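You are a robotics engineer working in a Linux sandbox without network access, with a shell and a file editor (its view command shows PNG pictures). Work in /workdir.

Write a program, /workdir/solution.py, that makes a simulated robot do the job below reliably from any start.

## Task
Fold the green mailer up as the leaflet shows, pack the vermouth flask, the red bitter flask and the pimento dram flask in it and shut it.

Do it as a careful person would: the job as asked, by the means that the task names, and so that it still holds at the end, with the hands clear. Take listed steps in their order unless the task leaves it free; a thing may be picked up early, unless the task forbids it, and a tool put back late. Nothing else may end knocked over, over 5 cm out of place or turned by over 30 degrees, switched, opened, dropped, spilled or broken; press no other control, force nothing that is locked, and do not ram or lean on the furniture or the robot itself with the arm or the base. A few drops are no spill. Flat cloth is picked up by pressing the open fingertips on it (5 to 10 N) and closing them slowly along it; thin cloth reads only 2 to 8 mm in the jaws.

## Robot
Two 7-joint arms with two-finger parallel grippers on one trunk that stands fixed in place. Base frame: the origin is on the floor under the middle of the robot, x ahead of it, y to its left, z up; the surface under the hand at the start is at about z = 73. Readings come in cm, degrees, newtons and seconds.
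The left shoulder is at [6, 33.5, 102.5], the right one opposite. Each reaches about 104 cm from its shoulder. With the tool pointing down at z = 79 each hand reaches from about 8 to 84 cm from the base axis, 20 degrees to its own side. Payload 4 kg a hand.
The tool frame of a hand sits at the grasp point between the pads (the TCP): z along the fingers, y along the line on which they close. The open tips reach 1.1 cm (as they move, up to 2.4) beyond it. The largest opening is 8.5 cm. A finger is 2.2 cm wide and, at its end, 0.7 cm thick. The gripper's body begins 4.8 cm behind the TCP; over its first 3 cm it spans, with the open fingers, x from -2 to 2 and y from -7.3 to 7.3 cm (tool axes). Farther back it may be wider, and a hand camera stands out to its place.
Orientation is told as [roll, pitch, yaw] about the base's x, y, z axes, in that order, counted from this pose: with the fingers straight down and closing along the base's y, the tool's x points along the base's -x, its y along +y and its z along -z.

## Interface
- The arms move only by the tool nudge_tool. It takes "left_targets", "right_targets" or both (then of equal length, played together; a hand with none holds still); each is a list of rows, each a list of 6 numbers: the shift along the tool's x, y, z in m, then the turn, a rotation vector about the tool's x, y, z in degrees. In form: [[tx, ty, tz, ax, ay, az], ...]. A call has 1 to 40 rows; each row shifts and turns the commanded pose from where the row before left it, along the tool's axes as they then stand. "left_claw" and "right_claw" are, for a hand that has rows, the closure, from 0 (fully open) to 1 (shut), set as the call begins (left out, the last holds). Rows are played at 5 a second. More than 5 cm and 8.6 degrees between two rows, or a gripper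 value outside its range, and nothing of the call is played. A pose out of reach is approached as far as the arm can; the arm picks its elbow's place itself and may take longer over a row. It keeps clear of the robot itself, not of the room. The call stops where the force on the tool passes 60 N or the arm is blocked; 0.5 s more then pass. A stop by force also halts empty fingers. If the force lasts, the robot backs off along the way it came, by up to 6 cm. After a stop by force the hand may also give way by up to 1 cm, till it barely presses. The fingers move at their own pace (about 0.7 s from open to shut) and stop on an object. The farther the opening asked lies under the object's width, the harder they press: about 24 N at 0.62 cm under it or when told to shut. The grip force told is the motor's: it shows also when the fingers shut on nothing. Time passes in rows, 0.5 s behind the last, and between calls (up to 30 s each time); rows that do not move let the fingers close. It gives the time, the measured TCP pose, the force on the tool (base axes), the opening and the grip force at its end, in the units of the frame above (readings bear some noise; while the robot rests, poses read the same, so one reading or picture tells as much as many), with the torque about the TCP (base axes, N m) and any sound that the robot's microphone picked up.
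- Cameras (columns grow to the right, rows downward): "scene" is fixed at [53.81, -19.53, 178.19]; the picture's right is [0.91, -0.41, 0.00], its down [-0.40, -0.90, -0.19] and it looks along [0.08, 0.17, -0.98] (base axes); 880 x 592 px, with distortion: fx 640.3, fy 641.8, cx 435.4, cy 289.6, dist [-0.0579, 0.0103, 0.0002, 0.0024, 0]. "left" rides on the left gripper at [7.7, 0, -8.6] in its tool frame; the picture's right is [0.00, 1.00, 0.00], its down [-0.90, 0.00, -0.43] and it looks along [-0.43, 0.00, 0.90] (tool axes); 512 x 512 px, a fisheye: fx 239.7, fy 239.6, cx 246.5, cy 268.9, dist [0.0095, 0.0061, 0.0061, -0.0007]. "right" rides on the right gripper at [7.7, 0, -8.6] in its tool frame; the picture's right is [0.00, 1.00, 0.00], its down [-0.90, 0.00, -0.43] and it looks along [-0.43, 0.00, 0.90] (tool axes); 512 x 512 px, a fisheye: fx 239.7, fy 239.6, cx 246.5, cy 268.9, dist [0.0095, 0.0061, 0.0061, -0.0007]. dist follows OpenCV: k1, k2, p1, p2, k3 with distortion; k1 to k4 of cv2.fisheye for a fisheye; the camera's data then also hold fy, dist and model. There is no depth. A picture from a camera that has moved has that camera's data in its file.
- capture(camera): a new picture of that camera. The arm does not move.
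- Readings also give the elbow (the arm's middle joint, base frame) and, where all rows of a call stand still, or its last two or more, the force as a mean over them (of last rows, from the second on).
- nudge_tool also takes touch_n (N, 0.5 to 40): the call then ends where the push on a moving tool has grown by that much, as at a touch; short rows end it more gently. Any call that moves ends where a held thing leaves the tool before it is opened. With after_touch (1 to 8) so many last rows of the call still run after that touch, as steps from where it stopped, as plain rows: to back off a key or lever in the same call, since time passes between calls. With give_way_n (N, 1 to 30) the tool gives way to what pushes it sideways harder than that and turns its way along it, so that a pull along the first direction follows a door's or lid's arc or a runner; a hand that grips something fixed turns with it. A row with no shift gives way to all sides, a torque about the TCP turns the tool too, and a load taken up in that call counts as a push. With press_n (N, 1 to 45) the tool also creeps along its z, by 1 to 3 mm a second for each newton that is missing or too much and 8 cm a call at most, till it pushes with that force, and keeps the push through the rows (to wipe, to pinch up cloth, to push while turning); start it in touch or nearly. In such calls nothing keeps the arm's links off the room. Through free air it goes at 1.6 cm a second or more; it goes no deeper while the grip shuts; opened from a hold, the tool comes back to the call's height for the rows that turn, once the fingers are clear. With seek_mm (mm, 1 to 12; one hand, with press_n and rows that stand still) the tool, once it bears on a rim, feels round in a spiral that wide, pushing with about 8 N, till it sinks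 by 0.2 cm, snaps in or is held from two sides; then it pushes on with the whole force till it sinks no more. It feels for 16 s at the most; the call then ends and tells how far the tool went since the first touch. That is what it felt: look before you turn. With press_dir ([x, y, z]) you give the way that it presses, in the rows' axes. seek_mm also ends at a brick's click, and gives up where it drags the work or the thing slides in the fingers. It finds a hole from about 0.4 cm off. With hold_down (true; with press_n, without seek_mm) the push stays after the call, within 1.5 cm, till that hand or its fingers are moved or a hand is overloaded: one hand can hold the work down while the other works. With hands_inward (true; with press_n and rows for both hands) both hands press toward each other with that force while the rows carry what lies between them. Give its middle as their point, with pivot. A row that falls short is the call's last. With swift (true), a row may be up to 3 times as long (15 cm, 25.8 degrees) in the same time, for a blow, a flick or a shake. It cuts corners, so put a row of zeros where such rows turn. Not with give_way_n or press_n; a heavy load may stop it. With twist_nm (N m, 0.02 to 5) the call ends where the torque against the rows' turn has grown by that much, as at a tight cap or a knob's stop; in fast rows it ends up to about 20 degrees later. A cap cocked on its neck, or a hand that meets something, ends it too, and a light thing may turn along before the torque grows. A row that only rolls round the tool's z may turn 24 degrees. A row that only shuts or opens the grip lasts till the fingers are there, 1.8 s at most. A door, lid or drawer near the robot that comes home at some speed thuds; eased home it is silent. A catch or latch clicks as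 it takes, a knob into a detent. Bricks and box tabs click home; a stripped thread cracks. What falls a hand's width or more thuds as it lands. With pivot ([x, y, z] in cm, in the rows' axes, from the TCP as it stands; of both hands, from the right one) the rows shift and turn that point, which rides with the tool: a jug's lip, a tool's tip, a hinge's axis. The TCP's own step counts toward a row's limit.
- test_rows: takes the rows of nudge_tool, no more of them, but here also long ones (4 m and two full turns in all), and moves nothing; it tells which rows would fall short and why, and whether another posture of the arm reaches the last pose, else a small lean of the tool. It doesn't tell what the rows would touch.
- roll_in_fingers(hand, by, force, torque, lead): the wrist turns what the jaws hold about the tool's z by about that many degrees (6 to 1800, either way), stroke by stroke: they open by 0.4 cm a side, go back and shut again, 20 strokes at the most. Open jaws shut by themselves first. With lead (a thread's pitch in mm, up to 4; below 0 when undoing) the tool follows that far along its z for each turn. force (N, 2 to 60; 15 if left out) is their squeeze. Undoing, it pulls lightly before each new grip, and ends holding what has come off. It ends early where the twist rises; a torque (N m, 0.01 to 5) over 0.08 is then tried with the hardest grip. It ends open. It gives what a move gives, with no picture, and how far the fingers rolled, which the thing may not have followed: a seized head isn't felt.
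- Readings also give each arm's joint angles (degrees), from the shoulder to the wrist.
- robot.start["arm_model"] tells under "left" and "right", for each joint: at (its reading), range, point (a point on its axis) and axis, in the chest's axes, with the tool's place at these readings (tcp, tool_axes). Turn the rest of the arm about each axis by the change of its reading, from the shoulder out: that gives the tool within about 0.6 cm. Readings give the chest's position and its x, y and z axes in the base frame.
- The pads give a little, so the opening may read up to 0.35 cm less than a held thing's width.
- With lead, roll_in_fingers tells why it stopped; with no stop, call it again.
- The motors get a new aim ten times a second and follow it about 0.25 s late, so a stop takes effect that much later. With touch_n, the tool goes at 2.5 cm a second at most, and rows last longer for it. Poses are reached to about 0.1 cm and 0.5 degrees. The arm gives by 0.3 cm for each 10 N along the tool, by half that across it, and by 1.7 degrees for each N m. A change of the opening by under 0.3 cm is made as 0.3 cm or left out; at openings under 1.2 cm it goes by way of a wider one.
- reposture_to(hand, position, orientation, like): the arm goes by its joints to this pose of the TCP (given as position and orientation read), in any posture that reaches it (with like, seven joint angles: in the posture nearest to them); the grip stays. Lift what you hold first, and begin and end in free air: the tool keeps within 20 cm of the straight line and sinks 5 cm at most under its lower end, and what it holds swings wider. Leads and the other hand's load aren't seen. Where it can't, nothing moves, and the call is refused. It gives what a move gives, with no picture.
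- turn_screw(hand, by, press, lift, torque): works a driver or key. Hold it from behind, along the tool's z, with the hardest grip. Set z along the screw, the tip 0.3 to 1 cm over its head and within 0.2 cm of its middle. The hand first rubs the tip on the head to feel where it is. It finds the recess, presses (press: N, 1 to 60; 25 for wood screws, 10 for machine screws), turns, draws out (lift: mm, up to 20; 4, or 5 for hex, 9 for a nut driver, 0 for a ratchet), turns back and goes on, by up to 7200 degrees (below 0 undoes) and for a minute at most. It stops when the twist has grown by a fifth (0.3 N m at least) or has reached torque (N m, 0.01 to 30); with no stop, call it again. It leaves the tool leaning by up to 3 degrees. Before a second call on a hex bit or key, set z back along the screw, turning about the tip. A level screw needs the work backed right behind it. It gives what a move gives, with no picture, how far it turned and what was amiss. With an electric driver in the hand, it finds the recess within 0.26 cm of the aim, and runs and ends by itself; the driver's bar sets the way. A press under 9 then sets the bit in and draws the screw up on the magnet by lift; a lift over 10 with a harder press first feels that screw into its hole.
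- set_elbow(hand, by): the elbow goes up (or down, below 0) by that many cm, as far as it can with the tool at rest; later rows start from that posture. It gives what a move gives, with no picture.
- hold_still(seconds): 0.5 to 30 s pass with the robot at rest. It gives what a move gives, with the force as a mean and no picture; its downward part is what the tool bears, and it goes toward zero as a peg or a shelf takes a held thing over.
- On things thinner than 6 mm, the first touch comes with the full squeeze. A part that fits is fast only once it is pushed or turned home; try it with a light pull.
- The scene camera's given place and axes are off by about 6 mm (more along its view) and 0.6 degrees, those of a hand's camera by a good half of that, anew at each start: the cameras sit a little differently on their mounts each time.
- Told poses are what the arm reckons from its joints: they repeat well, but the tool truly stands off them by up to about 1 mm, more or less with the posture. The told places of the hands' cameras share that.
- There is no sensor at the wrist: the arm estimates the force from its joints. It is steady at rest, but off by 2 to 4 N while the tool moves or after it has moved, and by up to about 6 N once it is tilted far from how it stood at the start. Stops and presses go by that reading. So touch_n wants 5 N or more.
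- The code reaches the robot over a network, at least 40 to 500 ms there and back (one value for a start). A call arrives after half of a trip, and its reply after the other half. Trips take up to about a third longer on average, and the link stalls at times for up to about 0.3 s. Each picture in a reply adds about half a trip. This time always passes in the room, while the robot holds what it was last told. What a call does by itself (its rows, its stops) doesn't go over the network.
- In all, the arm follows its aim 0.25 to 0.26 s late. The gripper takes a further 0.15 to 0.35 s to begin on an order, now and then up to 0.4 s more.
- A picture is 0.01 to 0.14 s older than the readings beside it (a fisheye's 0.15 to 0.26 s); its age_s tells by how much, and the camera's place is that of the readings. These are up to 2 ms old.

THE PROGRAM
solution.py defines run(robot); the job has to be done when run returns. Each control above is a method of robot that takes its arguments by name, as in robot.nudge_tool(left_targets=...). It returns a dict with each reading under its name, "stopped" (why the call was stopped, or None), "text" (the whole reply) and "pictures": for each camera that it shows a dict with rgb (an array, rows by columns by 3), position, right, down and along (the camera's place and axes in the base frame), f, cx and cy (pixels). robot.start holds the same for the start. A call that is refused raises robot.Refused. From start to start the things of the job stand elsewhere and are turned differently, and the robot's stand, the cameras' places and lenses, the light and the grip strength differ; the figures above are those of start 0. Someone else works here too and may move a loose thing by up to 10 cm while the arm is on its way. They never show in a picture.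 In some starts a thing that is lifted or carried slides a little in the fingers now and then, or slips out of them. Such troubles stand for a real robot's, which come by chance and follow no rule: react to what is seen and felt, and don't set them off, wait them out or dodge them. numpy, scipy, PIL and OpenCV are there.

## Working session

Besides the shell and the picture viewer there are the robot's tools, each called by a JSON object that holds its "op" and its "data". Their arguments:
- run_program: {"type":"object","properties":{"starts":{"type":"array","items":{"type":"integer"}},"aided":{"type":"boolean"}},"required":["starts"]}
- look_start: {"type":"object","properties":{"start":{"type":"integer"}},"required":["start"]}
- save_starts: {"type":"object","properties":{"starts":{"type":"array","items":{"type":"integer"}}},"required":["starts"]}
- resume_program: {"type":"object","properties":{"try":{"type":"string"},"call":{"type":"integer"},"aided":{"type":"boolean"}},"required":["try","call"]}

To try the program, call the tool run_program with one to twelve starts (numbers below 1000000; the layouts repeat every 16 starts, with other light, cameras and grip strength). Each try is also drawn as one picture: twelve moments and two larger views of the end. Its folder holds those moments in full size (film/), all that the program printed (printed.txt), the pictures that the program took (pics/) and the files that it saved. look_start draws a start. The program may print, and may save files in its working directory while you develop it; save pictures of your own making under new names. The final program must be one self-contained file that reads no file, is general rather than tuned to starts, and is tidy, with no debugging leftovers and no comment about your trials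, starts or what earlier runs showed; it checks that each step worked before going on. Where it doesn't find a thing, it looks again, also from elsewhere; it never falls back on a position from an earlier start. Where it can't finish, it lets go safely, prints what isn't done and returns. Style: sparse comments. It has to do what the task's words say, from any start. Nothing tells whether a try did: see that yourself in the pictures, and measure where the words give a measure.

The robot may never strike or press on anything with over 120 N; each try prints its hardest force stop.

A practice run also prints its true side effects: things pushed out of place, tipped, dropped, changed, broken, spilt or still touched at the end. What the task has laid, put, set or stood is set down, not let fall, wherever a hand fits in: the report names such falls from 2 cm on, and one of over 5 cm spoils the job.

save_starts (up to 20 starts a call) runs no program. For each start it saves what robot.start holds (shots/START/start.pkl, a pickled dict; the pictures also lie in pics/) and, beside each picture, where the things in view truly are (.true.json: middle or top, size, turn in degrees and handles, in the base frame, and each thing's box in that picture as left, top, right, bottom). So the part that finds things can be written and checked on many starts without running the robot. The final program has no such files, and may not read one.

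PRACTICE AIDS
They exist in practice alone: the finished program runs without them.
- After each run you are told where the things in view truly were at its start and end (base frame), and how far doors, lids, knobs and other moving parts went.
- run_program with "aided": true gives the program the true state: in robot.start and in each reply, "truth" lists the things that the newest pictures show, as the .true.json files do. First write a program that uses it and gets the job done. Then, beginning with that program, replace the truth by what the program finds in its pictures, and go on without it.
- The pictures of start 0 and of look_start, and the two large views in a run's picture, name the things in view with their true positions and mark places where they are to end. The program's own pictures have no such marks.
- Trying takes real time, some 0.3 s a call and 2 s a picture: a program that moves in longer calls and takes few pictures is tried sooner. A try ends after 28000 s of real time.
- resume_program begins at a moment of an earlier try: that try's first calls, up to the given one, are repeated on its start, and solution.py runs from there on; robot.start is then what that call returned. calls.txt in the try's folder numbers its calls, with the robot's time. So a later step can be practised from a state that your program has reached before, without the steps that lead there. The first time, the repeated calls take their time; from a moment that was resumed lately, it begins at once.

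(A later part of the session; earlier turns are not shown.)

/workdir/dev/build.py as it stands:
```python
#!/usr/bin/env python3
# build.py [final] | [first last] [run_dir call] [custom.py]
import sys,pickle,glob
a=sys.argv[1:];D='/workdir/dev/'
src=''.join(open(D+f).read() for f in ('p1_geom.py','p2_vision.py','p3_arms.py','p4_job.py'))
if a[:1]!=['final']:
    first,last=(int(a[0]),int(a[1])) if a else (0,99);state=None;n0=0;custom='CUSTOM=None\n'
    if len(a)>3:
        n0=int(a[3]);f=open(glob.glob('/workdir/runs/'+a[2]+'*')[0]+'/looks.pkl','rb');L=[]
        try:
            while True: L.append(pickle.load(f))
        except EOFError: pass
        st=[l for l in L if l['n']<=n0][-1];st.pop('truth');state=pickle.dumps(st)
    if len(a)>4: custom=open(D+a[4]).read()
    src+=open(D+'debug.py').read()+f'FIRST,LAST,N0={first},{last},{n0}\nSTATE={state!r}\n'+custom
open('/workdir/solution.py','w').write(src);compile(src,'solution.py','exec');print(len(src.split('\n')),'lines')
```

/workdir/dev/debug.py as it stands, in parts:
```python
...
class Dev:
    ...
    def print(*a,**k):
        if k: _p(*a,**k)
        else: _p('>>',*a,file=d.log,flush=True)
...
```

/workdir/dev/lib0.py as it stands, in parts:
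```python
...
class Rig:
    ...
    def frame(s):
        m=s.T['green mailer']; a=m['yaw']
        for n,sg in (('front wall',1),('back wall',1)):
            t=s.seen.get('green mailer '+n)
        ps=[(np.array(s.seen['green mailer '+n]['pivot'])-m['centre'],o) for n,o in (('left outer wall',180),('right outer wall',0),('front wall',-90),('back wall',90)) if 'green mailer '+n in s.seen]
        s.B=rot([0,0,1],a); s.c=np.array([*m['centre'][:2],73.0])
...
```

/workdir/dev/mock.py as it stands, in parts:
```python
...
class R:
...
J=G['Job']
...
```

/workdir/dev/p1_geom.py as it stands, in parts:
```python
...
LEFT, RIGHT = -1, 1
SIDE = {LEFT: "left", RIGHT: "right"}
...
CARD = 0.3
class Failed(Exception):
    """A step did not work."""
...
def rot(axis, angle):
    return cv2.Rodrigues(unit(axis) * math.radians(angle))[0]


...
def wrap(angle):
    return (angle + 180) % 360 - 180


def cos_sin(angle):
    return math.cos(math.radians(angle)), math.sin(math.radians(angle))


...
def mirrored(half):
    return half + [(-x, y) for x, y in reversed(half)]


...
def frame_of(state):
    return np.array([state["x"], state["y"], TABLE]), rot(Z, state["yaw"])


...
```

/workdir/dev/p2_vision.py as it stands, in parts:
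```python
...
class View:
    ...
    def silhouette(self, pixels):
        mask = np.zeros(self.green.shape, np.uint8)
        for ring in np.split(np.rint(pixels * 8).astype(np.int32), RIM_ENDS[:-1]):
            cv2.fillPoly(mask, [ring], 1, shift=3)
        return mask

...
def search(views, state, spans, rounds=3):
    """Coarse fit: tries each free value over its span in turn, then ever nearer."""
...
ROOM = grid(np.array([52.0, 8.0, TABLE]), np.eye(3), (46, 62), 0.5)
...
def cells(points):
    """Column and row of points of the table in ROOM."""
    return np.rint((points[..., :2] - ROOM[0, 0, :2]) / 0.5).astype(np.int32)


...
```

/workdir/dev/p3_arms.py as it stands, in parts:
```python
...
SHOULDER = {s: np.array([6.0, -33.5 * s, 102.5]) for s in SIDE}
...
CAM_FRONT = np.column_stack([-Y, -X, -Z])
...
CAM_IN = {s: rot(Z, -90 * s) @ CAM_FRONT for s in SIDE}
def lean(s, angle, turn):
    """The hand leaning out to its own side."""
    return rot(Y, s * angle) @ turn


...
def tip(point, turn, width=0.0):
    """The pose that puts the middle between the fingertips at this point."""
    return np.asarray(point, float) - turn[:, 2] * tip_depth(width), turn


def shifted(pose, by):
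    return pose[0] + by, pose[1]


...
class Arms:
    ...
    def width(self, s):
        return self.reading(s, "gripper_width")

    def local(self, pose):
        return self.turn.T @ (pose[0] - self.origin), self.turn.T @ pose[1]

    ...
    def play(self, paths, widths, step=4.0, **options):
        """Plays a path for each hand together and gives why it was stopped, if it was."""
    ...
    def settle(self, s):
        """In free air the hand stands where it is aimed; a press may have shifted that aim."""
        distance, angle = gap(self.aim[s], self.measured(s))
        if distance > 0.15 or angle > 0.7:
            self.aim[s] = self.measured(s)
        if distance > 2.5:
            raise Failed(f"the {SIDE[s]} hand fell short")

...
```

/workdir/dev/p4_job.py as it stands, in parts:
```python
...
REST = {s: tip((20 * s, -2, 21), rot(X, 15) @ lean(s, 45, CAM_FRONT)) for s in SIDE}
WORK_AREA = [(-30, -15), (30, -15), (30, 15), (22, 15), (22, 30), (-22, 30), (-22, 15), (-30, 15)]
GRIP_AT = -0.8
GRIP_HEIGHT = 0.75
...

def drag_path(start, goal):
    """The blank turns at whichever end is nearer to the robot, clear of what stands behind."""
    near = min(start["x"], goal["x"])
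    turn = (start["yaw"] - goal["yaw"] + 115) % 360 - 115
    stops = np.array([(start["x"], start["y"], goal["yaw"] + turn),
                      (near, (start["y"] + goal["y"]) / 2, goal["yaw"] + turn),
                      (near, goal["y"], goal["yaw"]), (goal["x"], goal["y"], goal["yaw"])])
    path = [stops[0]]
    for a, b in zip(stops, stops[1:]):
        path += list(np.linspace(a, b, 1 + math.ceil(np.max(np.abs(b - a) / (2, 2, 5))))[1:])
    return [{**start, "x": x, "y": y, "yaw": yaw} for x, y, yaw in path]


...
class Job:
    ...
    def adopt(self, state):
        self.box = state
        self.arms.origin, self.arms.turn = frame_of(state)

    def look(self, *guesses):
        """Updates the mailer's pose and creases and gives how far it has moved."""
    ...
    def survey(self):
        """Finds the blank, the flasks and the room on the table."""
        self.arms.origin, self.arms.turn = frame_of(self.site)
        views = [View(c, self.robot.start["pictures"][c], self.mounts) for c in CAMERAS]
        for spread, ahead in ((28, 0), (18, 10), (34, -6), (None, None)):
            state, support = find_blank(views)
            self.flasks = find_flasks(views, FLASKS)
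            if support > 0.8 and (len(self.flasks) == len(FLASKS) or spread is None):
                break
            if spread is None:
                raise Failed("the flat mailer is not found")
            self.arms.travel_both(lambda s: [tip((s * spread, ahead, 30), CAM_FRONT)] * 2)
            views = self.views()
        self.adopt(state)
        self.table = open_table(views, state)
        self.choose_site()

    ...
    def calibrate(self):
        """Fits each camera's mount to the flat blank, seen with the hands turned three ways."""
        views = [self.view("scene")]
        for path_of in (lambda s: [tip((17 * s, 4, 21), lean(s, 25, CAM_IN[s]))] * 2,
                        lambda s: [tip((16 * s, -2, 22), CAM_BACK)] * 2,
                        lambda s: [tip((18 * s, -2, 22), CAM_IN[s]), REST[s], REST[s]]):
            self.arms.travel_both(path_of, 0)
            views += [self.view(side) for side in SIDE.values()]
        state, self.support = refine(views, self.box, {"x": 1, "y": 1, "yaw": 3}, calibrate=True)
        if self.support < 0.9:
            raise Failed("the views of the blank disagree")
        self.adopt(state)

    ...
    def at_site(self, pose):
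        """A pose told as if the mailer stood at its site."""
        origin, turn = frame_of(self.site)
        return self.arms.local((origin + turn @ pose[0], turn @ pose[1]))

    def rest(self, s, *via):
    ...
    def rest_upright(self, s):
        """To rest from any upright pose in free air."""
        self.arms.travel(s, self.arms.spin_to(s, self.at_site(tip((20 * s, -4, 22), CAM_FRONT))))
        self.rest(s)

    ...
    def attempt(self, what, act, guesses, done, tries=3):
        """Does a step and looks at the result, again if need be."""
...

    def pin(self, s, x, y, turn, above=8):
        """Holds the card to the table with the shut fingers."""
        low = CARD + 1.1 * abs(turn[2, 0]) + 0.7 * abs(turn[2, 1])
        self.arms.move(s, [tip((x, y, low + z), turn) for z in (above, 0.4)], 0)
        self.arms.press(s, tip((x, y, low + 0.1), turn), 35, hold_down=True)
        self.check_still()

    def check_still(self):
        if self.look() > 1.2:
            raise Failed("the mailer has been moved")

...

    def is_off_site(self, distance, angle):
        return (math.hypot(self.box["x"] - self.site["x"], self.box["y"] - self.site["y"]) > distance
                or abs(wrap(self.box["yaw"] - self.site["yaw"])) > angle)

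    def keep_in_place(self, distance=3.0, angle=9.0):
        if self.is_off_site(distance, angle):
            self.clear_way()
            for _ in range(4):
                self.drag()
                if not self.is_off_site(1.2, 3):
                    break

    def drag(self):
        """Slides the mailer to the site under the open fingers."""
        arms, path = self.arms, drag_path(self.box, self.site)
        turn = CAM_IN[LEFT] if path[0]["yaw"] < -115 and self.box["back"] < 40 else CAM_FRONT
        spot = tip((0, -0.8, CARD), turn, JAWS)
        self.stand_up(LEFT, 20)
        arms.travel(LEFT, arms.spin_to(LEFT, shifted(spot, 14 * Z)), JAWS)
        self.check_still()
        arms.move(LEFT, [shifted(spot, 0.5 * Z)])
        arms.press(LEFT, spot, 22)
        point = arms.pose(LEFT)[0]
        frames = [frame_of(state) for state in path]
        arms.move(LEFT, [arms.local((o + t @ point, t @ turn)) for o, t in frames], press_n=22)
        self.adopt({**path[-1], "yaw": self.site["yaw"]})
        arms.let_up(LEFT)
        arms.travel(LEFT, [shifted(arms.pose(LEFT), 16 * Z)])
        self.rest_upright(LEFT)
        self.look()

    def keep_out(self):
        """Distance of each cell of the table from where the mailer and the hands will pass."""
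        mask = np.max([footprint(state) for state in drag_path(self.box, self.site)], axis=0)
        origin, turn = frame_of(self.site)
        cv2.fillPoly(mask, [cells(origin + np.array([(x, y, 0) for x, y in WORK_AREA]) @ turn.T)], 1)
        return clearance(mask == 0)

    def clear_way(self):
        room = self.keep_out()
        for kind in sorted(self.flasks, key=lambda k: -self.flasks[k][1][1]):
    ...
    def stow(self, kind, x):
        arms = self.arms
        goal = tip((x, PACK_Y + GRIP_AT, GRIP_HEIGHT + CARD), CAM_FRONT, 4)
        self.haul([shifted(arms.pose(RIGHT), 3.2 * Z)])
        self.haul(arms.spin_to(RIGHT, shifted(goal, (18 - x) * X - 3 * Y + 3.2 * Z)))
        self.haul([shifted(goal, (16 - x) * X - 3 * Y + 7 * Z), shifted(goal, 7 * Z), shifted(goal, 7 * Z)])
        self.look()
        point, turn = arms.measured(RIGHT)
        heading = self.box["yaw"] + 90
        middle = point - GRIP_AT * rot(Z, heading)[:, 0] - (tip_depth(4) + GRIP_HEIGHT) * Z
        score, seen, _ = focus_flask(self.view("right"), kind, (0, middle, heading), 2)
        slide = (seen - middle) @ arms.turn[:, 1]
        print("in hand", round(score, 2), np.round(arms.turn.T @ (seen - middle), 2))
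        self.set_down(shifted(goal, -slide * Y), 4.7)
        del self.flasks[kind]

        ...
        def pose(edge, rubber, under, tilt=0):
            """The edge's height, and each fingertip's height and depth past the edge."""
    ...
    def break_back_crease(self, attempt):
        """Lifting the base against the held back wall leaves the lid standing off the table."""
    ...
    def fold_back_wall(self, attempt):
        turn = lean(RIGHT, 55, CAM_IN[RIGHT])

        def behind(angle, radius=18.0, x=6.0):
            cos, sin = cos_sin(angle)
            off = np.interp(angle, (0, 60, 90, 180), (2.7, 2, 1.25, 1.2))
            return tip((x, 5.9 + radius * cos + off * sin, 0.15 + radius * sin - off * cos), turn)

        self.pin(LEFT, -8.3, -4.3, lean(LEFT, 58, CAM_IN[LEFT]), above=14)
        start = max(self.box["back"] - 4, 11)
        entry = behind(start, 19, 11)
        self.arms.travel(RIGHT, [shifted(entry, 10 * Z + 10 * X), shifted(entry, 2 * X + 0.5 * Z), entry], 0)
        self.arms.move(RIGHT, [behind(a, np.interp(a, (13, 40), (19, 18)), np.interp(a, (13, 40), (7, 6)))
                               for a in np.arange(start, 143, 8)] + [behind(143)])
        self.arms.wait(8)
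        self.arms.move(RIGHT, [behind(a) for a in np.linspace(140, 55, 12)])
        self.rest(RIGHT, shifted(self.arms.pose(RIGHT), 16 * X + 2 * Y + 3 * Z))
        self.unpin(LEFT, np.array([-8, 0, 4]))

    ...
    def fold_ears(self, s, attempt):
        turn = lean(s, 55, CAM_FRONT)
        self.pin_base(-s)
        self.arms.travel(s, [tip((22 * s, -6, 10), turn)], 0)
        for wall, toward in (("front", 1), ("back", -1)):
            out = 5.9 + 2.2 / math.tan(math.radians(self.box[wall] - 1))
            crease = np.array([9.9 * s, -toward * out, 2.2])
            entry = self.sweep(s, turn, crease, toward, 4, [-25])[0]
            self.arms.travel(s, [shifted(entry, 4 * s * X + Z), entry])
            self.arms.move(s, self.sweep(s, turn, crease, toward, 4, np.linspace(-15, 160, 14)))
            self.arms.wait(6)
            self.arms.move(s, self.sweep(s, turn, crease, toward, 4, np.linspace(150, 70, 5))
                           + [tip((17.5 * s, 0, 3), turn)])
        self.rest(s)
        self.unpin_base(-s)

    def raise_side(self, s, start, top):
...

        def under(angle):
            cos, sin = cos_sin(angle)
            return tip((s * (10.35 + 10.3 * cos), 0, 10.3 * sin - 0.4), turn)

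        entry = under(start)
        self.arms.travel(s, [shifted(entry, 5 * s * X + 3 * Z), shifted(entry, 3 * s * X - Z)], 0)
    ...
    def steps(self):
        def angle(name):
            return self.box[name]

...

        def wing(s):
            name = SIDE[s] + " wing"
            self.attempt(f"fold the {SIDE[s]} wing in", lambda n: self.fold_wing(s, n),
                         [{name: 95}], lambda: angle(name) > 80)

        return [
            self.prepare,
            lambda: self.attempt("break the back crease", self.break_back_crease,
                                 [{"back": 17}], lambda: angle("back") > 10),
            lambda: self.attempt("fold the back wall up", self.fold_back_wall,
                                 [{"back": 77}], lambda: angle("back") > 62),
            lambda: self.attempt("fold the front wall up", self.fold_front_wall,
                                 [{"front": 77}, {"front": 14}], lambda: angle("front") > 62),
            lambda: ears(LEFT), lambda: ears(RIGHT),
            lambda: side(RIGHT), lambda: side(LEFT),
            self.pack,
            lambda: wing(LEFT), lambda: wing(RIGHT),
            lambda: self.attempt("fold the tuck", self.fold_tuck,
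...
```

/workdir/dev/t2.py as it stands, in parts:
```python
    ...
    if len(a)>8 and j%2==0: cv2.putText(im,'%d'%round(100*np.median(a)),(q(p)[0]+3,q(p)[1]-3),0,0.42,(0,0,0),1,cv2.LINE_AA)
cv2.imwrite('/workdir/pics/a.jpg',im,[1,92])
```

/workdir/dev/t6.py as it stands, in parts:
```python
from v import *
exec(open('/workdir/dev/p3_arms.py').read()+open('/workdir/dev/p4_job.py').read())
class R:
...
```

```bash
cd /workdir/dev
cat > reach.py <<'E'
import sys,pickle,numpy as np,os
src=open('/workdir/dev/mock.py').read().split("r=R(int")[0];exec(src)
A=G['Arms'];W={-1:[],1:[]};f0=A.fill_in;cur=[0]
def fill(self,s,path,step):
    P=f0(self,s,path,step)
    f=sys._getframe(1)
    while f.f_locals.get('self').__class__.__name__=='Arms' or f.f_code.co_name in('<dictcomp>','rest','haul'): f=f.f_back
    if cur[0] not in(0,8):
        for p in P:
            q=self.local(p);W[s].append((*(q[0]-31*q[1][:,2]),f.f_code.co_name))
    return P
A.fill_in=fill
r=R(1);G['N0']=0;d=G['Dev'](r);job=d.job=J(d);J.keep_in_place=lambda *a:None
job.survey();job.adopt({**job.box,**job.site})
for s in(-1,1): job.rest_upright(s)
for i,st in enumerate(job.steps()):
    cur[0]=i
    if i not in(0,8): st()
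for yaw in(-110,-100,-90,-80):
    print('yaw',yaw,' cols x=',list(range(33,58,3)))
    for y in range(3,28,3):
        o='%3d '%y
        for x in range(33,58,3):
            O,T=G['frame_of'](dict(x=x,y=y,yaw=yaw));m=[]
            for s in W:
                D=np.linalg.norm(O+np.array([w[:3] for w in W[s]])@T.T-G['SHOULDER'][s],axis=1)
                m+=[(D.min()-25,'n'+'lr'[s>0]+W[s][D.argmin()][3][:1]+W[s][D.argmin()][3][5:8]),(71-D.max(),'f'+'lr'[s>0]+W[s][D.argmax()][3][:1]+W[s][D.argmax()][3][5:8])]
            o+='%4.0f %-7s'%min(m)
        print(o)
E
python3 reach.py
```

```text
yaw -110  cols x= [33, 36, 39, 42, 45, 48, 51, 54, 57]
  3  -18 nrfear  -16 nrfear  -14 nrfear  -11 nrfear   -9 nrfear   -6 nrfear   -3 nrfear   -3 flfwin   -6 flfwin 
  6  -19 nrfear  -17 nrfear  -15 nrfear  -12 nrfear   -9 nrfear   -6 nrfear   -3 nrfear   -4 flfwin   -7 flfwin 
  9  -20 nrfear  -18 nrfear  -15 nrfear  -12 nrfear   -9 nrfear   -6 nrfear   -3 nrfear   -5 flfwin   -7 flfwin 
 12  -20 nrfear  -17 nrfear  -14 nrfear  -12 nrfear   -9 nrfear   -6 nrfear   -3 nrfear   -5 flfwin   -8 flfwin 
 15  -19 nrfear  -16 nrfear  -14 nrfear  -11 nrfear   -8 nrfear   -5 nrfear   -3 flfwin   -6 flfwin   -9 flfwin 
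 18  -17 nrfear  -15 nrfear  -12 nrfear  -10 nrfear   -7 nrfear   -4 nrfear   -4 flfwin   -7 flfwin  -10 flfwin 
 21  -14 nrr_si  -12 nrfear  -10 nrfear   -8 nrfear   -6 nrfear   -3 frftuc   -5 flfwin   -8 flfwin  -11 flfwin 
 24  -12 nrr_si  -10 nrfear   -8 nrfear   -6 nrfear   -4 nrfear   -5 frftuc   -7 frftuc   -9 flfwin  -12 flfwin 
 27  -10 nrr_si   -8 nrr_si   -6 nrfear   -4 nrfear   -6 frftuc   -7 frftuc   -9 frftuc  -11 frftuc  -13 flfwin 
yaw -100  cols x= [33, 36, 39, 42, 45, 48, 51, 54, 57]
  3  -12 nrfear   -9 nrfear   -7 nrfear   -4 nrfear   -1 nrfear    1 nrfear    4 nrfear    3 frftuc    0 frftuc 
  6  -13 nrfear  -10 nrfear   -8 nrfear   -5 nrfear   -2 nrfear    1 nrfear    3 frftuc    1 frftuc   -1 frftuc 
  9  -13 nrfear  -10 nrfear   -8 nrfear   -5 nrfear   -2 nrfear    1 nrfear    2 frftuc   -1 frftuc   -3 frftuc 
 12  -13 nrfear  -10 nrfear   -8 nrfear   -5 nrfear   -2 nrfear    1 nrfear   -0 frftuc   -2 frftuc   -4 frftuc 
 15  -13 nrfear  -10 nrfear   -7 nrfear   -4 nrfear   -1 nrfear    0 frftuc   -2 frftuc   -4 frftuc   -6 frftuc 
 18  -12 nrfear   -9 nrfear   -6 nrfear   -4 nrfear   -1 nrfear   -2 frftuc   -4 frftuc   -6 frftuc   -8 frftuc 
 21  -11 nrfear   -8 nrfear   -5 nrfear   -3 nrfear   -2 frftuc   -4 frftuc   -6 frftuc   -8 frftuc  -10 frftuc 
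 24   -9 nrfear   -7 nrfear   -4 nrfear   -3 frftuc   -4 frftuc   -6 frftuc   -8 frftuc  -10 frftuc  -12 frftuc 
 27   -7 nrfear   -5 nrfear   -3 frftuc   -5 frftuc   -6 frftuc   -8 frftuc  -10 frftuc  -12 frftuc  -14 frftuc 
yaw -90  cols x= [33, 36, 39, 42, 45, 48, 51, 54, 57]
  3   -5 nrfbac   -3 nrfear    0 nrfear    3 nrfear    6 nrfear    3 frfbac   -0 frfbac   -3 frfbac   -6 frfbac 
  6   -6 nrfear   -3 nrfear   -0 nrfear    3 nrfear    5 nrfear    3 frfbac    0 frfbac   -3 frfbac   -6 frfbac 
  9   -6 nrfear   -3 nrfear   -0 nrfear    2 nrfear    5 frftuc    3 frftuc    0 frfbac   -3 frfbac   -6 frfbac 
 12   -6 nrfear   -3 nrfear   -1 nrfear    2 nrfear    3 frftuc    1 frftuc   -1 frftuc   -3 frfbac   -6 frfbac 
 15   -6 nrfear   -3 nrfear   -0 nrfear    3 nrfear    1 frftuc   -1 frftuc   -3 frftuc   -5 frftuc   -7 frftuc 
 18   -5 nrfear   -2 nrfear    0 nrfear    1 frftuc   -1 frftuc   -3 frftuc   -5 frftuc   -7 frftuc   -9 frftuc 
 21   -4 nrfear   -1 nrfear    0 frftuc   -1 frftuc   -3 frftuc   -5 frftuc   -7 frftuc   -9 frftuc  -11 frftuc 
 24   -3 nrfear   -0 frftuc   -2 frftuc   -3 frftuc   -5 frftuc   -7 frftuc   -9 frftuc  -11 frftuc  -13 frftuc 
 27   -1 nrfear   -3 frftuc   -4 frftuc   -6 frftuc   -7 frftuc   -9 frftuc  -11 frftuc  -13 frftuc  -15 frftuc 
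yaw -80  cols x= [33, 36, 39, 42, 45, 48, 51, 54, 57]
  3   -9 nlfear   -7 nlfear   -5 nlfear   -2 nlfear   -1 frfbac   -4 frfbac   -7 frfbac  -10 frfbac  -13 frfbac 
  6   -8 nlfear   -6 nlfear   -3 nlfear   -1 nlfear   -1 frfbac   -4 frfbac   -7 frfbac  -10 frfbac  -13 frfbac 
  9   -8 nlledg   -5 nlledg   -2 nlledg    1 nlfear   -1 frfbac   -4 frfbac   -7 frfbac  -10 frfbac  -13 frfbac 
 12   -8 nlledg   -5 nlledg   -2 nlledg    1 nlledg   -1 frfbac   -4 frfbac   -7 frfbac  -10 frfbac  -13 frfbac 
 15   -8 nlledg   -5 nlledg   -2 nlledg    1 nlledg   -2 frfbac   -4 frfbac   -7 frfbac  -10 frfbac  -13 frfbac 
 18   -7 nlledg   -4 nlledg   -1 nlledg    0 frftuc   -2 frfbac   -5 frfbac   -8 frfbac  -11 frfbac  -14 frfbac 
 21   -6 nlledg   -3 nlledg   -1 nlledg   -2 frftuc   -4 frftuc   -6 frfbac   -9 frfbac  -12 frfbac  -15 frfbac 
 24   -5 nlledg   -2 nlledg   -3 frftuc   -4 frftuc   -6 frftuc   -8 frftuc  -10 frfbac  -13 frfbac  -16 frfbac 
 27   -3 nlledg   -4 frftuc   -5 frftuc   -7 frftuc   -8 frftuc  -10 frftuc  -12 frftuc  -14 frfbac  -17 frfbac 
```

```bash
cd /workdir/dev; cat > sweep.py <<'E'
import sys,pickle,numpy as np,os,cv2
src=open('/workdir/dev/reach.py').read().split("for yaw in(-110")[0]
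src=src.replace("W[s].append((*(q[0]-31*q[1][:,2]),f.f_code.co_name))","W[s].append((*(q[0]-31*q[1][:,2]),f.f_code.co_name));Q.append((q,self.width(s),f.f_code.co_name))").replace("cur=[0]","cur=[0];Q=[]")
exec(src)
def body(w):
    P=[]
    def box(x0,x1,y0,y1,z0,z1): P.extend((x,y,z) for x in np.linspace(x0,x1,3) for y in np.linspace(y0,y1,5) for z in np.linspace(z0,z1,3))
    box(-1.1,1.1,-w/2-.7,w/2+.7,0,G['tip_depth'](w));box(-2,2,-w/2-2,w/2+2,-3,-2);L=5.9+1.3*w/8.5;box(-2,2,-L,L,-9,-6.5+3*w/8.5)
    box(-3.7,3.7,-3.7,3.7,-30,-10.4);box(-5.6,-3.4,-1.8,1.8,-12,-8.4);box(6,9.7,-2,2,-11.7,-8.5);box(0,8.3,-4.5,4.5,-17,-14.5)
    return np.array(P)
im=np.zeros((600,800,3),np.uint8);px=lambda p:np.rint(np.stack([400+10*p[...,0],350-10*p[...,1]],-1)).astype(np.int32)
R_=G['rims_of']({**G['FLAT'],'x':0,'y':0,'yaw':0})[0]
for ring in np.split(px(R_),G['RIM_ENDS'][:-1]): cv2.fillPoly(im,[ring],(0,70,0))
for h,c in((4.5,(120,60,0)),(3,(0,200,255))):
  for q,w,n in Q:
    B=q[0]+body(w)@q[1].T
    for p in px(B[B[:,2]<h]): cv2.circle(im,tuple(p),2,c,-1)
for x in range(-40,41,10): cv2.line(im,(400+10*x,0),(400+10*x,600),(70,70,70))
for y in range(-20,40,10): cv2.line(im,(0,350-10*y),(800,350-10*y),(70,70,70))
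cv2.imwrite('/workdir/pics/a.jpg',im)
for s in W:
    A_=np.array([w[:3] for w in W[s]]);S=set()
    for x in range(38,54,3):
        for y in range(2,20,3):
            for yaw in(-100,-90,-82):
                O,T=G['frame_of'](dict(x=x,y=y,yaw=yaw));D=np.linalg.norm(O+A_@T.T-G['SHOULDER'][s],axis=1)
                if D.min()<30: S.add(('near',*np.round(A_[D.argmin()]).astype(int).tolist(),W[s][D.argmin()][3]))
                if D.max()>67: S.add(('far',*np.round(A_[D.argmax()]).astype(int).tolist(),W[s][D.argmax()][3]))
    print(s,sorted(S))
E
python3 sweep.py
```

```text
-1 [('far', -48, 9, 23, 'fold_wing'), ('near', -41, -9, 21, 'fold_ears'), ('near', -33, -11, 46, 'pin_ears'), ('near', -30, -11, 46, 'pin_ears'), ('near', -24, -6, 33, 'lift_edge'), ('near', -23, -6, 33, 'lift_edge'), ('near', -22, -6, 33, 'lift_edge')]
1 [('far', 2, 5, 57, 'fold_tuck'), ('far', 34, 25, 21, 'fold_back_wall'), ('far', 48, 25, 31, 'fold_back_wall'), ('near', 14, -14, 33, 'lift_edge'), ('near', 33, -8, 31, 'fold_back_wall'), ('near', 41, -10, 21, 'fold_ears'), ('near', 43, -10, 22, 'fold_ears'), ('near', 45, -10, 22, 'fold_ears'), ('near', 46, -8, 25, 'fold_ears'), ('near', 48, -7, 27, 'fold_ears')]
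```

View /workdir/pics/a.jpg

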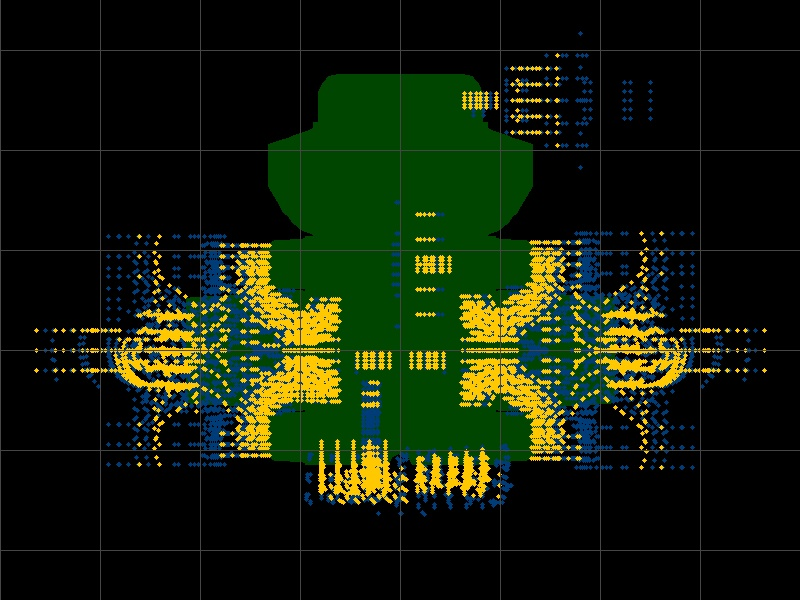

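```bash
cd /workdir/dev; cat > ed.py <<'E'
import re
class Ed:
    def __init__(s,f): s.f='/workdir/dev/'+f;s.s=open(s.f).read()
    def rep(s,a,b,n=1):
        assert s.s.count(a)>=1,('missing',a[:80]); assert n==0 or s.s.count(a)==n,('count',s.s.count(a),a[:80]); s.s=s.s.replace(a,b);return s
    def fn(s,name,new):
        m=re.search(r'^( *)def '+name+r'\(.*?(?=^\1(?:def|class|#) |^\S|\Z)',s.s,re.S|re.M) if False else None
        L=s.s.split('\n');i=[k for k,l in enumerate(L) if re.match(r'(    )?def '+name+r'\(',l)];assert len(i)==1,(name,i);i=i[0]
        ind=len(L[i])-len(L[i].lstrip());j=i+1
        while j<len(L) and (not L[j].strip() or len(L[j])-len(L[j].lstrip())>ind): j+=1
        k=j
        while not L[k-1].strip(): k-=1
        if new: L[i:k]=new.strip('\n').split('\n')
        else: L[i:j]=[]
        s.s='\n'.join(L);return s
    def save(s): open(s.f,'w').write(s.s)
E
python3 - <<'E'
from ed import Ed
e=Ed('p4_job.py')
e.rep('''WORK_AREA = [(-30, -15), (30, -15), (30, 15), (22, 15), (22, 30), (-22, 30), (-22, 15), (-30, 15)]
''','''WORK_AREA = mirrored([(12, -16), (12, -12), (28.5, -12), (28.5, 12), (18, 12), (18, 31)])
# Where the wrists come nearest to the shoulders and farthest from them.
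WRISTS = {LEFT: [(-48, 9, 23), (-41, -10, 21), (-31, -11, 46), (-23, -6, 33)],
          RIGHT: [(2, 5, 55), (34, 25, 21), (44, 25, 29), (14, -14, 33), (43, -10, 22)]}
# Points that should lie over bare table, and how much each matters.
TABLE_NEEDED = np.array(
    [(x, y, 1) for x in range(-24, 25, 3) for y in np.arange(-8.5, 30) if y < 9 or -15 < x < 22]
    + [(x, y, 0.03) for x in range(28, 38) for y in range(-6, 20, 3)])
DRAG_SPOTS = mirrored([(0, -8), (12, -8.5), (18.5, 0), (12, 8.5), (10.7, 18.5), (0, 25)])
''')
e.fn('drag_path','''
def placed(state, points):
    """Points given in the mailer's frame, in the base frame."""
    origin, turn = frame_of(state)
    points = np.asarray(points, float)
    return origin + points @ turn.T[:points.shape[-1]]


def reach_margin(s, wrists):
    distance = np.linalg.norm(wrists - SHOULDER[s], axis=-1)
    return np.minimum(distance - 24, 72 - distance)


def drag_path(start, goal):
    """The blank turns at whichever end is nearer to the robot, clear of what stands behind."""
    near = min(start["x"], goal["x"])
    turn = (start["yaw"] - goal["yaw"] + 115) % 360 - 115
    stops = np.array([(start["x"], start["y"], goal["yaw"] + turn), (near, start["y"], goal["yaw"] + turn),
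                      (near, goal["y"], goal["yaw"]), (goal["x"], goal["y"], goal["yaw"])])
    path = [stops[0]]
    for a, b in zip(stops, stops[1:]):
        path += list(np.linspace(a, b, 1 + math.ceil(np.max(np.abs(b - a) / (2, 2, 5))))[1:])
    return [{**start, "x": x, "y": y, "yaw": yaw} for x, y, yaw in path]


def drag_stroke(path):
    """Two spots of the flat blank that the hands can follow far along the path, and how far."""
    tracks = np.array([placed(state, DRAG_SPOTS) for state in path]).swapaxes(0, 1)

    def merit(pair):
        left, right = tracks[pair[0]], tracks[pair[1]]
        margin = np.minimum.reduce([left[:, 1] - right[:, 1] - 19, np.minimum(left, right)[:, 0] - 26,
                                    reach_margin(LEFT, left + 34 * Z), reach_margin(RIGHT, right + 34 * Z)])
        count = int(np.argmin(np.append(margin, -1) > 0))
        return count, np.linalg.norm(left[0] - right[0]) + min(margin[:max(count, 1)].min(), 5)

    pair = max(np.ndindex(len(tracks), len(tracks)), key=merit)
    return {LEFT: DRAG_SPOTS[pair[0]], RIGHT: DRAG_SPOTS[pair[1]]}, merit(pair)[0]
''')
e.fn('choose_site','''
    def site_cost(self, site):
        """Small where both hands reach all round the mailer and the table is bare."""
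        def bare(points):
            column, row = np.clip(cells(placed(site, points)), 0, np.array(ROOM.shape[1::-1]) - 1).T
            return self.table[row, column] > 0

        margin = min(reach_margin(s, placed(site, WRISTS[s])).min() for s in SIDE)
        inner, outer = bare([(0, -10), (0, -13.5)])
        return (TABLE_NEEDED[:, 2] @ ~bare(TABLE_NEEDED[:, :2]) + max(4.5 - margin, 0) ** 2
                + (0 if outer else 12 if inner else 5) + 0.15 * abs(wrap(site["yaw"] + 90)))

    def choose_site(self):
        sites = [{"x": x, "y": y, "yaw": yaw}
                 for x in np.arange(36, 58, 0.5) for y in range(4, 19) for yaw in (-90, -95, -100)]
        self.site = min(sites, key=self.site_cost)
''')
e.fn('is_off_site','')
e.fn('keep_in_place','''
    def keep_in_place(self, slack=25):
        """Brings the mailer to the site unless it stands well enough."""
        if self.site_cost(self.box) > self.site_cost(self.site) + slack:
            self.clear_way()
            for _ in range(5):
                self.drag()
                if self.site_cost(self.box) < self.site_cost(self.site) + 3:
                    break
        self.site = {key: self.box[key] for key in self.site} if slack < 0 else self.site
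''')
e.rep('''        self.site = {key: self.box[key] for key in self.site} if slack < 0 else self.site
''','')
e.fn('drag','''
    def drag(self):
        """Slides the mailer toward the site: flat under two fingers, else under one."""
        arms = self.arms
        if self.box["back"] < 10:
            path = drag_path(self.box, self.site)
            spots, count = drag_stroke(path)
            path = path[:count]
        else:
            path, spots = drag_path(self.box, {**self.site, "yaw": self.box["yaw"]}), {LEFT: (0, -1)}
        if len(path) < 2:
            raise Failed("the mailer is out of reach")

        def touching(s, state, height=0.0):
            return arms.local(tip(placed(state, (*spots[s], CARD + height)), rot(Z, -90) @ CAM_FRONT))

        self.travel_together({s: [touching(s, path[0], z) for z in (18, 12)] for s in spots}, 0)
        self.check_still()
        self.travel_together({s: [touching(s, path[0], 0.5)] for s in spots})
        for states in (path[:1] * 5, path + path[-1:]):
            stopped = arms.play({s: [touching(s, state) for state in states] for s in spots}, {}, press_n=10)
            if stopped:
                raise Failed(f"the hands were {stopped}")
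        self.travel_together({s: [shifted(arms.pose(s), z * Z) for z in (1, 16)] for s in spots})
        self.travel_together({s: [self.at_site(REST[s])] * 2 for s in spots})
        self.adopt(path[-1])
        self.look()
''')
e.rep('self.travel_together(','arms.travel_both(',0)
e.rep("self.arms.travel_both(lambda s: [tip((s * spread, ahead, 30), CAM_FRONT)] * 2)","self.arms.travel_both({s: [tip((s * spread, ahead, 30), CAM_FRONT)] * 2 for s in SIDE})")
e.rep("self.arms.travel_both(path_of, 0)","self.arms.travel_both({s: path_of(s) for s in SIDE}, 0)")
e.rep('''        origin, turn = frame_of(self.site)
        cv2.fillPoly(mask, [cells(origin + np.array([(x, y, 0) for x, y in WORK_AREA]) @ turn.T)], 1)
''','''        cv2.fillPoly(mask, [cells(placed(self.site, WORK_AREA))], 1)
''')
e.rep('''        self.clear_way()
        self.keep_in_place(1.2, 3)
''','''        if self.site_cost(self.box) < self.site_cost(self.site) + 3:
            self.site = {key: self.box[key] for key in self.site}
        self.clear_way()
        self.keep_in_place(3)
''')
e.rep('''    def check_still(self):
        if self.look() > 1.2:''','''    def check_still(self, *guesses):
        if self.look(*guesses) > 1.2:''')
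e.rep("def pin(self, s, x, y, turn, above=8):","def pin(self, s, x, y, turn, above=8, *guesses):")
e.rep('''hold_down=True)
        self.check_still()

    def check_still''','''hold_down=True)
        self.check_still(*guesses)

    def check_still''')
e.rep('''        self.pin(LEFT, -8.3, -4.3, lean(LEFT, 58, CAM_IN[LEFT]), above=14)
''','''        if self.box["back"] < 10:
            self.break_back_crease(attempt)
        self.pin(LEFT, -8.3, -4.3, lean(LEFT, 58, CAM_IN[LEFT]), 14, {"back": 17})
        if self.box["back"] < 10:
            raise Failed("the lid has not come off the table")
''')
e.rep('''            lambda: self.attempt("break the back crease", self.break_back_crease,
                                 [{"back": 17}], lambda: angle("back") > 10),
''','')
e.rep('''        turn = lean(s, 55, CAM_FRONT)

        def under(angle):
            cos, sin = cos_sin(angle)
            return tip((s * (10.35 + 10.3 * cos), 0, 10.3 * sin - 0.4), turn)
''','''        def under(angle):
            cos, sin = cos_sin(angle)
            return tip((s * (10.35 + 10.3 * cos), 0, 10.3 * sin - 0.4),
                       lean(s, np.interp(angle, (18, 45), (43, 55)), CAM_FRONT))
''')
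e.save()
e=Ed('p3_arms.py')
e.fn('move','''
    def move_both(self, paths, width=None, **options):
        stopped = self.play(paths, dict.fromkeys(paths, width), **options)
        if stopped and "held thing left" not in stopped:
            raise Failed(f"a hand was {stopped}")

    def move(self, s, path, width=None, **options):
        self.move_both({s: path}, width, **options)
''')
e.fn('travel','''
    def travel_both(self, paths, width=None):
        self.move_both(paths, width)
        for s in paths:
            self.settle(s)
''') if False else None
e.fn('travel_both','')
e.fn('travel','''
    def travel_both(self, paths, width=None):
        self.move_both(paths, width)
        for s in paths:
            self.settle(s)

    def travel(self, s, path, width=None):
        self.travel_both({s: path}, width)
''')
e.save()
e=Ed('p4_job.py')
e.rep('''            stopped = arms.play({s: [touching(s, state) for state in states] for s in spots}, {}, press_n=10)
            if stopped:
                raise Failed(f"the hands were {stopped}")
''','''            arms.move_both({s: [touching(s, state) for state in states] for s in spots}, press_n=10)
''').save()
e=Ed('p1_geom.py').rep('placed','poses',0).save()
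E
cat t6.py
```

```text
from v import *
exec(open('/workdir/dev/p3_arms.py').read()+open('/workdir/dev/p4_job.py').read())
class R:
    def __init__(s,k): s.start=pickle.load(open(f'/workdir/shots/{k}/start.pkl','rb'))
out=[]
for k in range(16):
    j=Job(R(k));t=time.time();j.survey();room=j.keep_out();im=np.dstack([j.table*70]*3).astype(np.uint8);im[room==0]+=np.uint8((0,0,60));im[footprint({**FLAT,**j.site})>0]+=np.uint8((0,80,0))
    parked=[]
    def ln(kind,col):
        _,at,h=j.flasks[kind];e=cells(at+np.outer((-2.3,2.3),rot(Z,h)[:,0]));cv2.line(im,tuple(e[0]),tuple(e[1]),col,7)
    for kind in j.flasks: ln(kind,(255,255,255))
    j.haul=lambda p:0;j.set_down=lambda p,w:0
    def carry(kind,put): put(kind);parked.append(kind[0]);ln(kind,(0,255,255))
    j.carry=carry;j.clear_way()
    print(k,j.site,parked,'%.0fs'%(time.time()-t))
    out.append(cv2.copyMakeBorder(im.transpose(1,0,2)[::-1,::-1],2,2,2,2,0,value=(0,0,255)))
sheet(out,4)
```

```bash
cd /workdir/dev; python3 - <<'E'
s=open('t6.py').read()
s=s.replace("j.survey();room","j.survey();c0=j.site_cost(j.box);j.rest_upright=j.stand_up=lambda *a:0;room")
s=s.replace("print(k,j.site,parked,","st=j.box;S=[]\n    for _ in range(4):\n        p=drag_path(st,j.site);sp,n=drag_stroke(p);S.append((sp[-1],sp[1],n,len(p)));st=p[n-1]\n        if n==len(p): break\n    print(k,*map(float,j.site.values()),'cost %.0f from %.0f'%(j.site_cost(j.site),c0),S,parked,")
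open('t6.py','w').write(s)
E
python3 t6.py
```

```text
0 53.5 4.0 -100.0 cost 2 from 453 [((-18.5, 0), (18.5, 0), 12, 12)] ['v', 'r'] 4s
1 42.5 4.0 -90.0 cost 0 from 8 [((-18.5, 0), (18.5, 0), 8, 8)] ['r', 'v', 'p'] 4s
2 43.5 4.0 -90.0 cost 0 from 493 [((-18.5, 0), (10.7, 18.5), 17, 17)] ['r', 'p'] 4s
3 39.5 18.0 -90.0 cost 7 from 80 [((-18.5, 0), (18.5, 0), 8, 8)] ['v'] 4s
4 39.0 18.0 -90.0 cost 8 from 3158 [((0, 25), (0, -8), 20, 28), ((-10.7, 18.5), (18.5, 0), 9, 9)] ['r', 'p'] 4s
5 41.5 17.0 -90.0 cost 1 from 130 [((-10.7, 18.5), (18.5, 0), 13, 13)] ['v'] 4s
6 43.5 7.0 -90.0 cost 0 from 165 [((-18.5, 0), (18.5, 0), 10, 10)] ['v', 'p', 'r'] 4s
7 41.0 18.0 -90.0 cost 2 from 31 [((-18.5, 0), (18.5, 0), 5, 5)] ['p', 'v'] 4s
8 43.5 4.0 -90.0 cost 0 from 148 [((-18.5, 0), (18.5, 0), 11, 11)] ['r', 'v'] 4s
9 43.0 4.0 -90.0 cost 0 from 59 [((-18.5, 0), (10.7, 18.5), 16, 16)] ['v', 'p', 'r'] 4s
10 43.0 14.0 -90.0 cost 0 from 52 [((-18.5, 0), (18.5, 0), 6, 6)] ['v', 'p', 'r'] 4s
11 43.5 7.0 -90.0 cost 0 from 8 [((-18.5, 0), (18.5, 0), 7, 7)] ['v', 'p', 'r'] 4s
12 42.0 16.0 -90.0 cost 0 from 95 [((-18.5, 0), (18.5, 0), 9, 9)] ['r'] 4s
13 43.0 4.0 -90.0 cost 0 from 273 [((-18.5, 0), (18.5, 0), 9, 9)] ['p', 'r', 'v'] 4s
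14 41.5 17.0 -90.0 cost 1 from 34 [((-18.5, 0), (18.5, 0), 8, 8)] ['r'] 4s
15 42.5 4.0 -90.0 cost 0 from 175 [((-18.5, 0), (18.5, 0), 11, 11)] ['p', 'r'] 4s
```

View /workdir/pics/a.jpg

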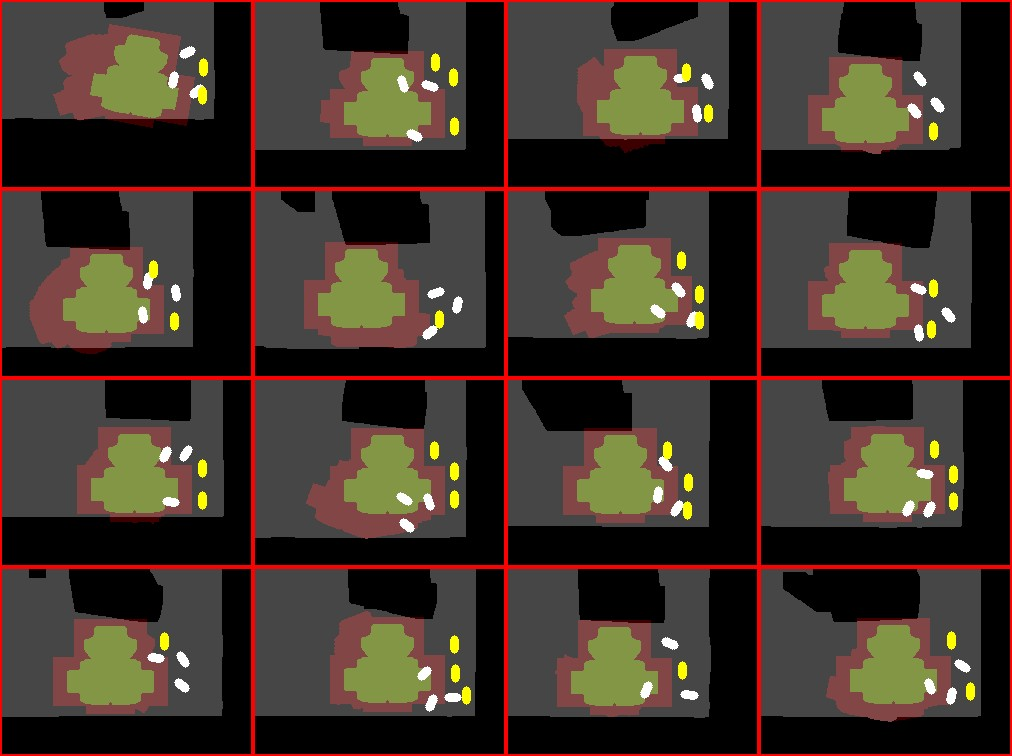

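```bash
cd /workdir/dev; python3 - <<'E'
from ed import Ed
e=Ed('p4_job.py')
e.rep('''+ 0.15 * abs(wrap(site["yaw"] + 90)))''','''+ 0.15 * abs(wrap(site["yaw"] + 90))
                + 0.25 * abs(site["y"] - 13))''').save()
E
sed -i 's/not in(0,8)/not in(0,7)/g' reach.py; ./build.py 0 99; python3 mock.py 4; grep -A12 -E "FAILED|END" /tmp/log.txt | cut -c1-200
```

```text
1394 lines
290 calls 684.4
==== END at 319
```

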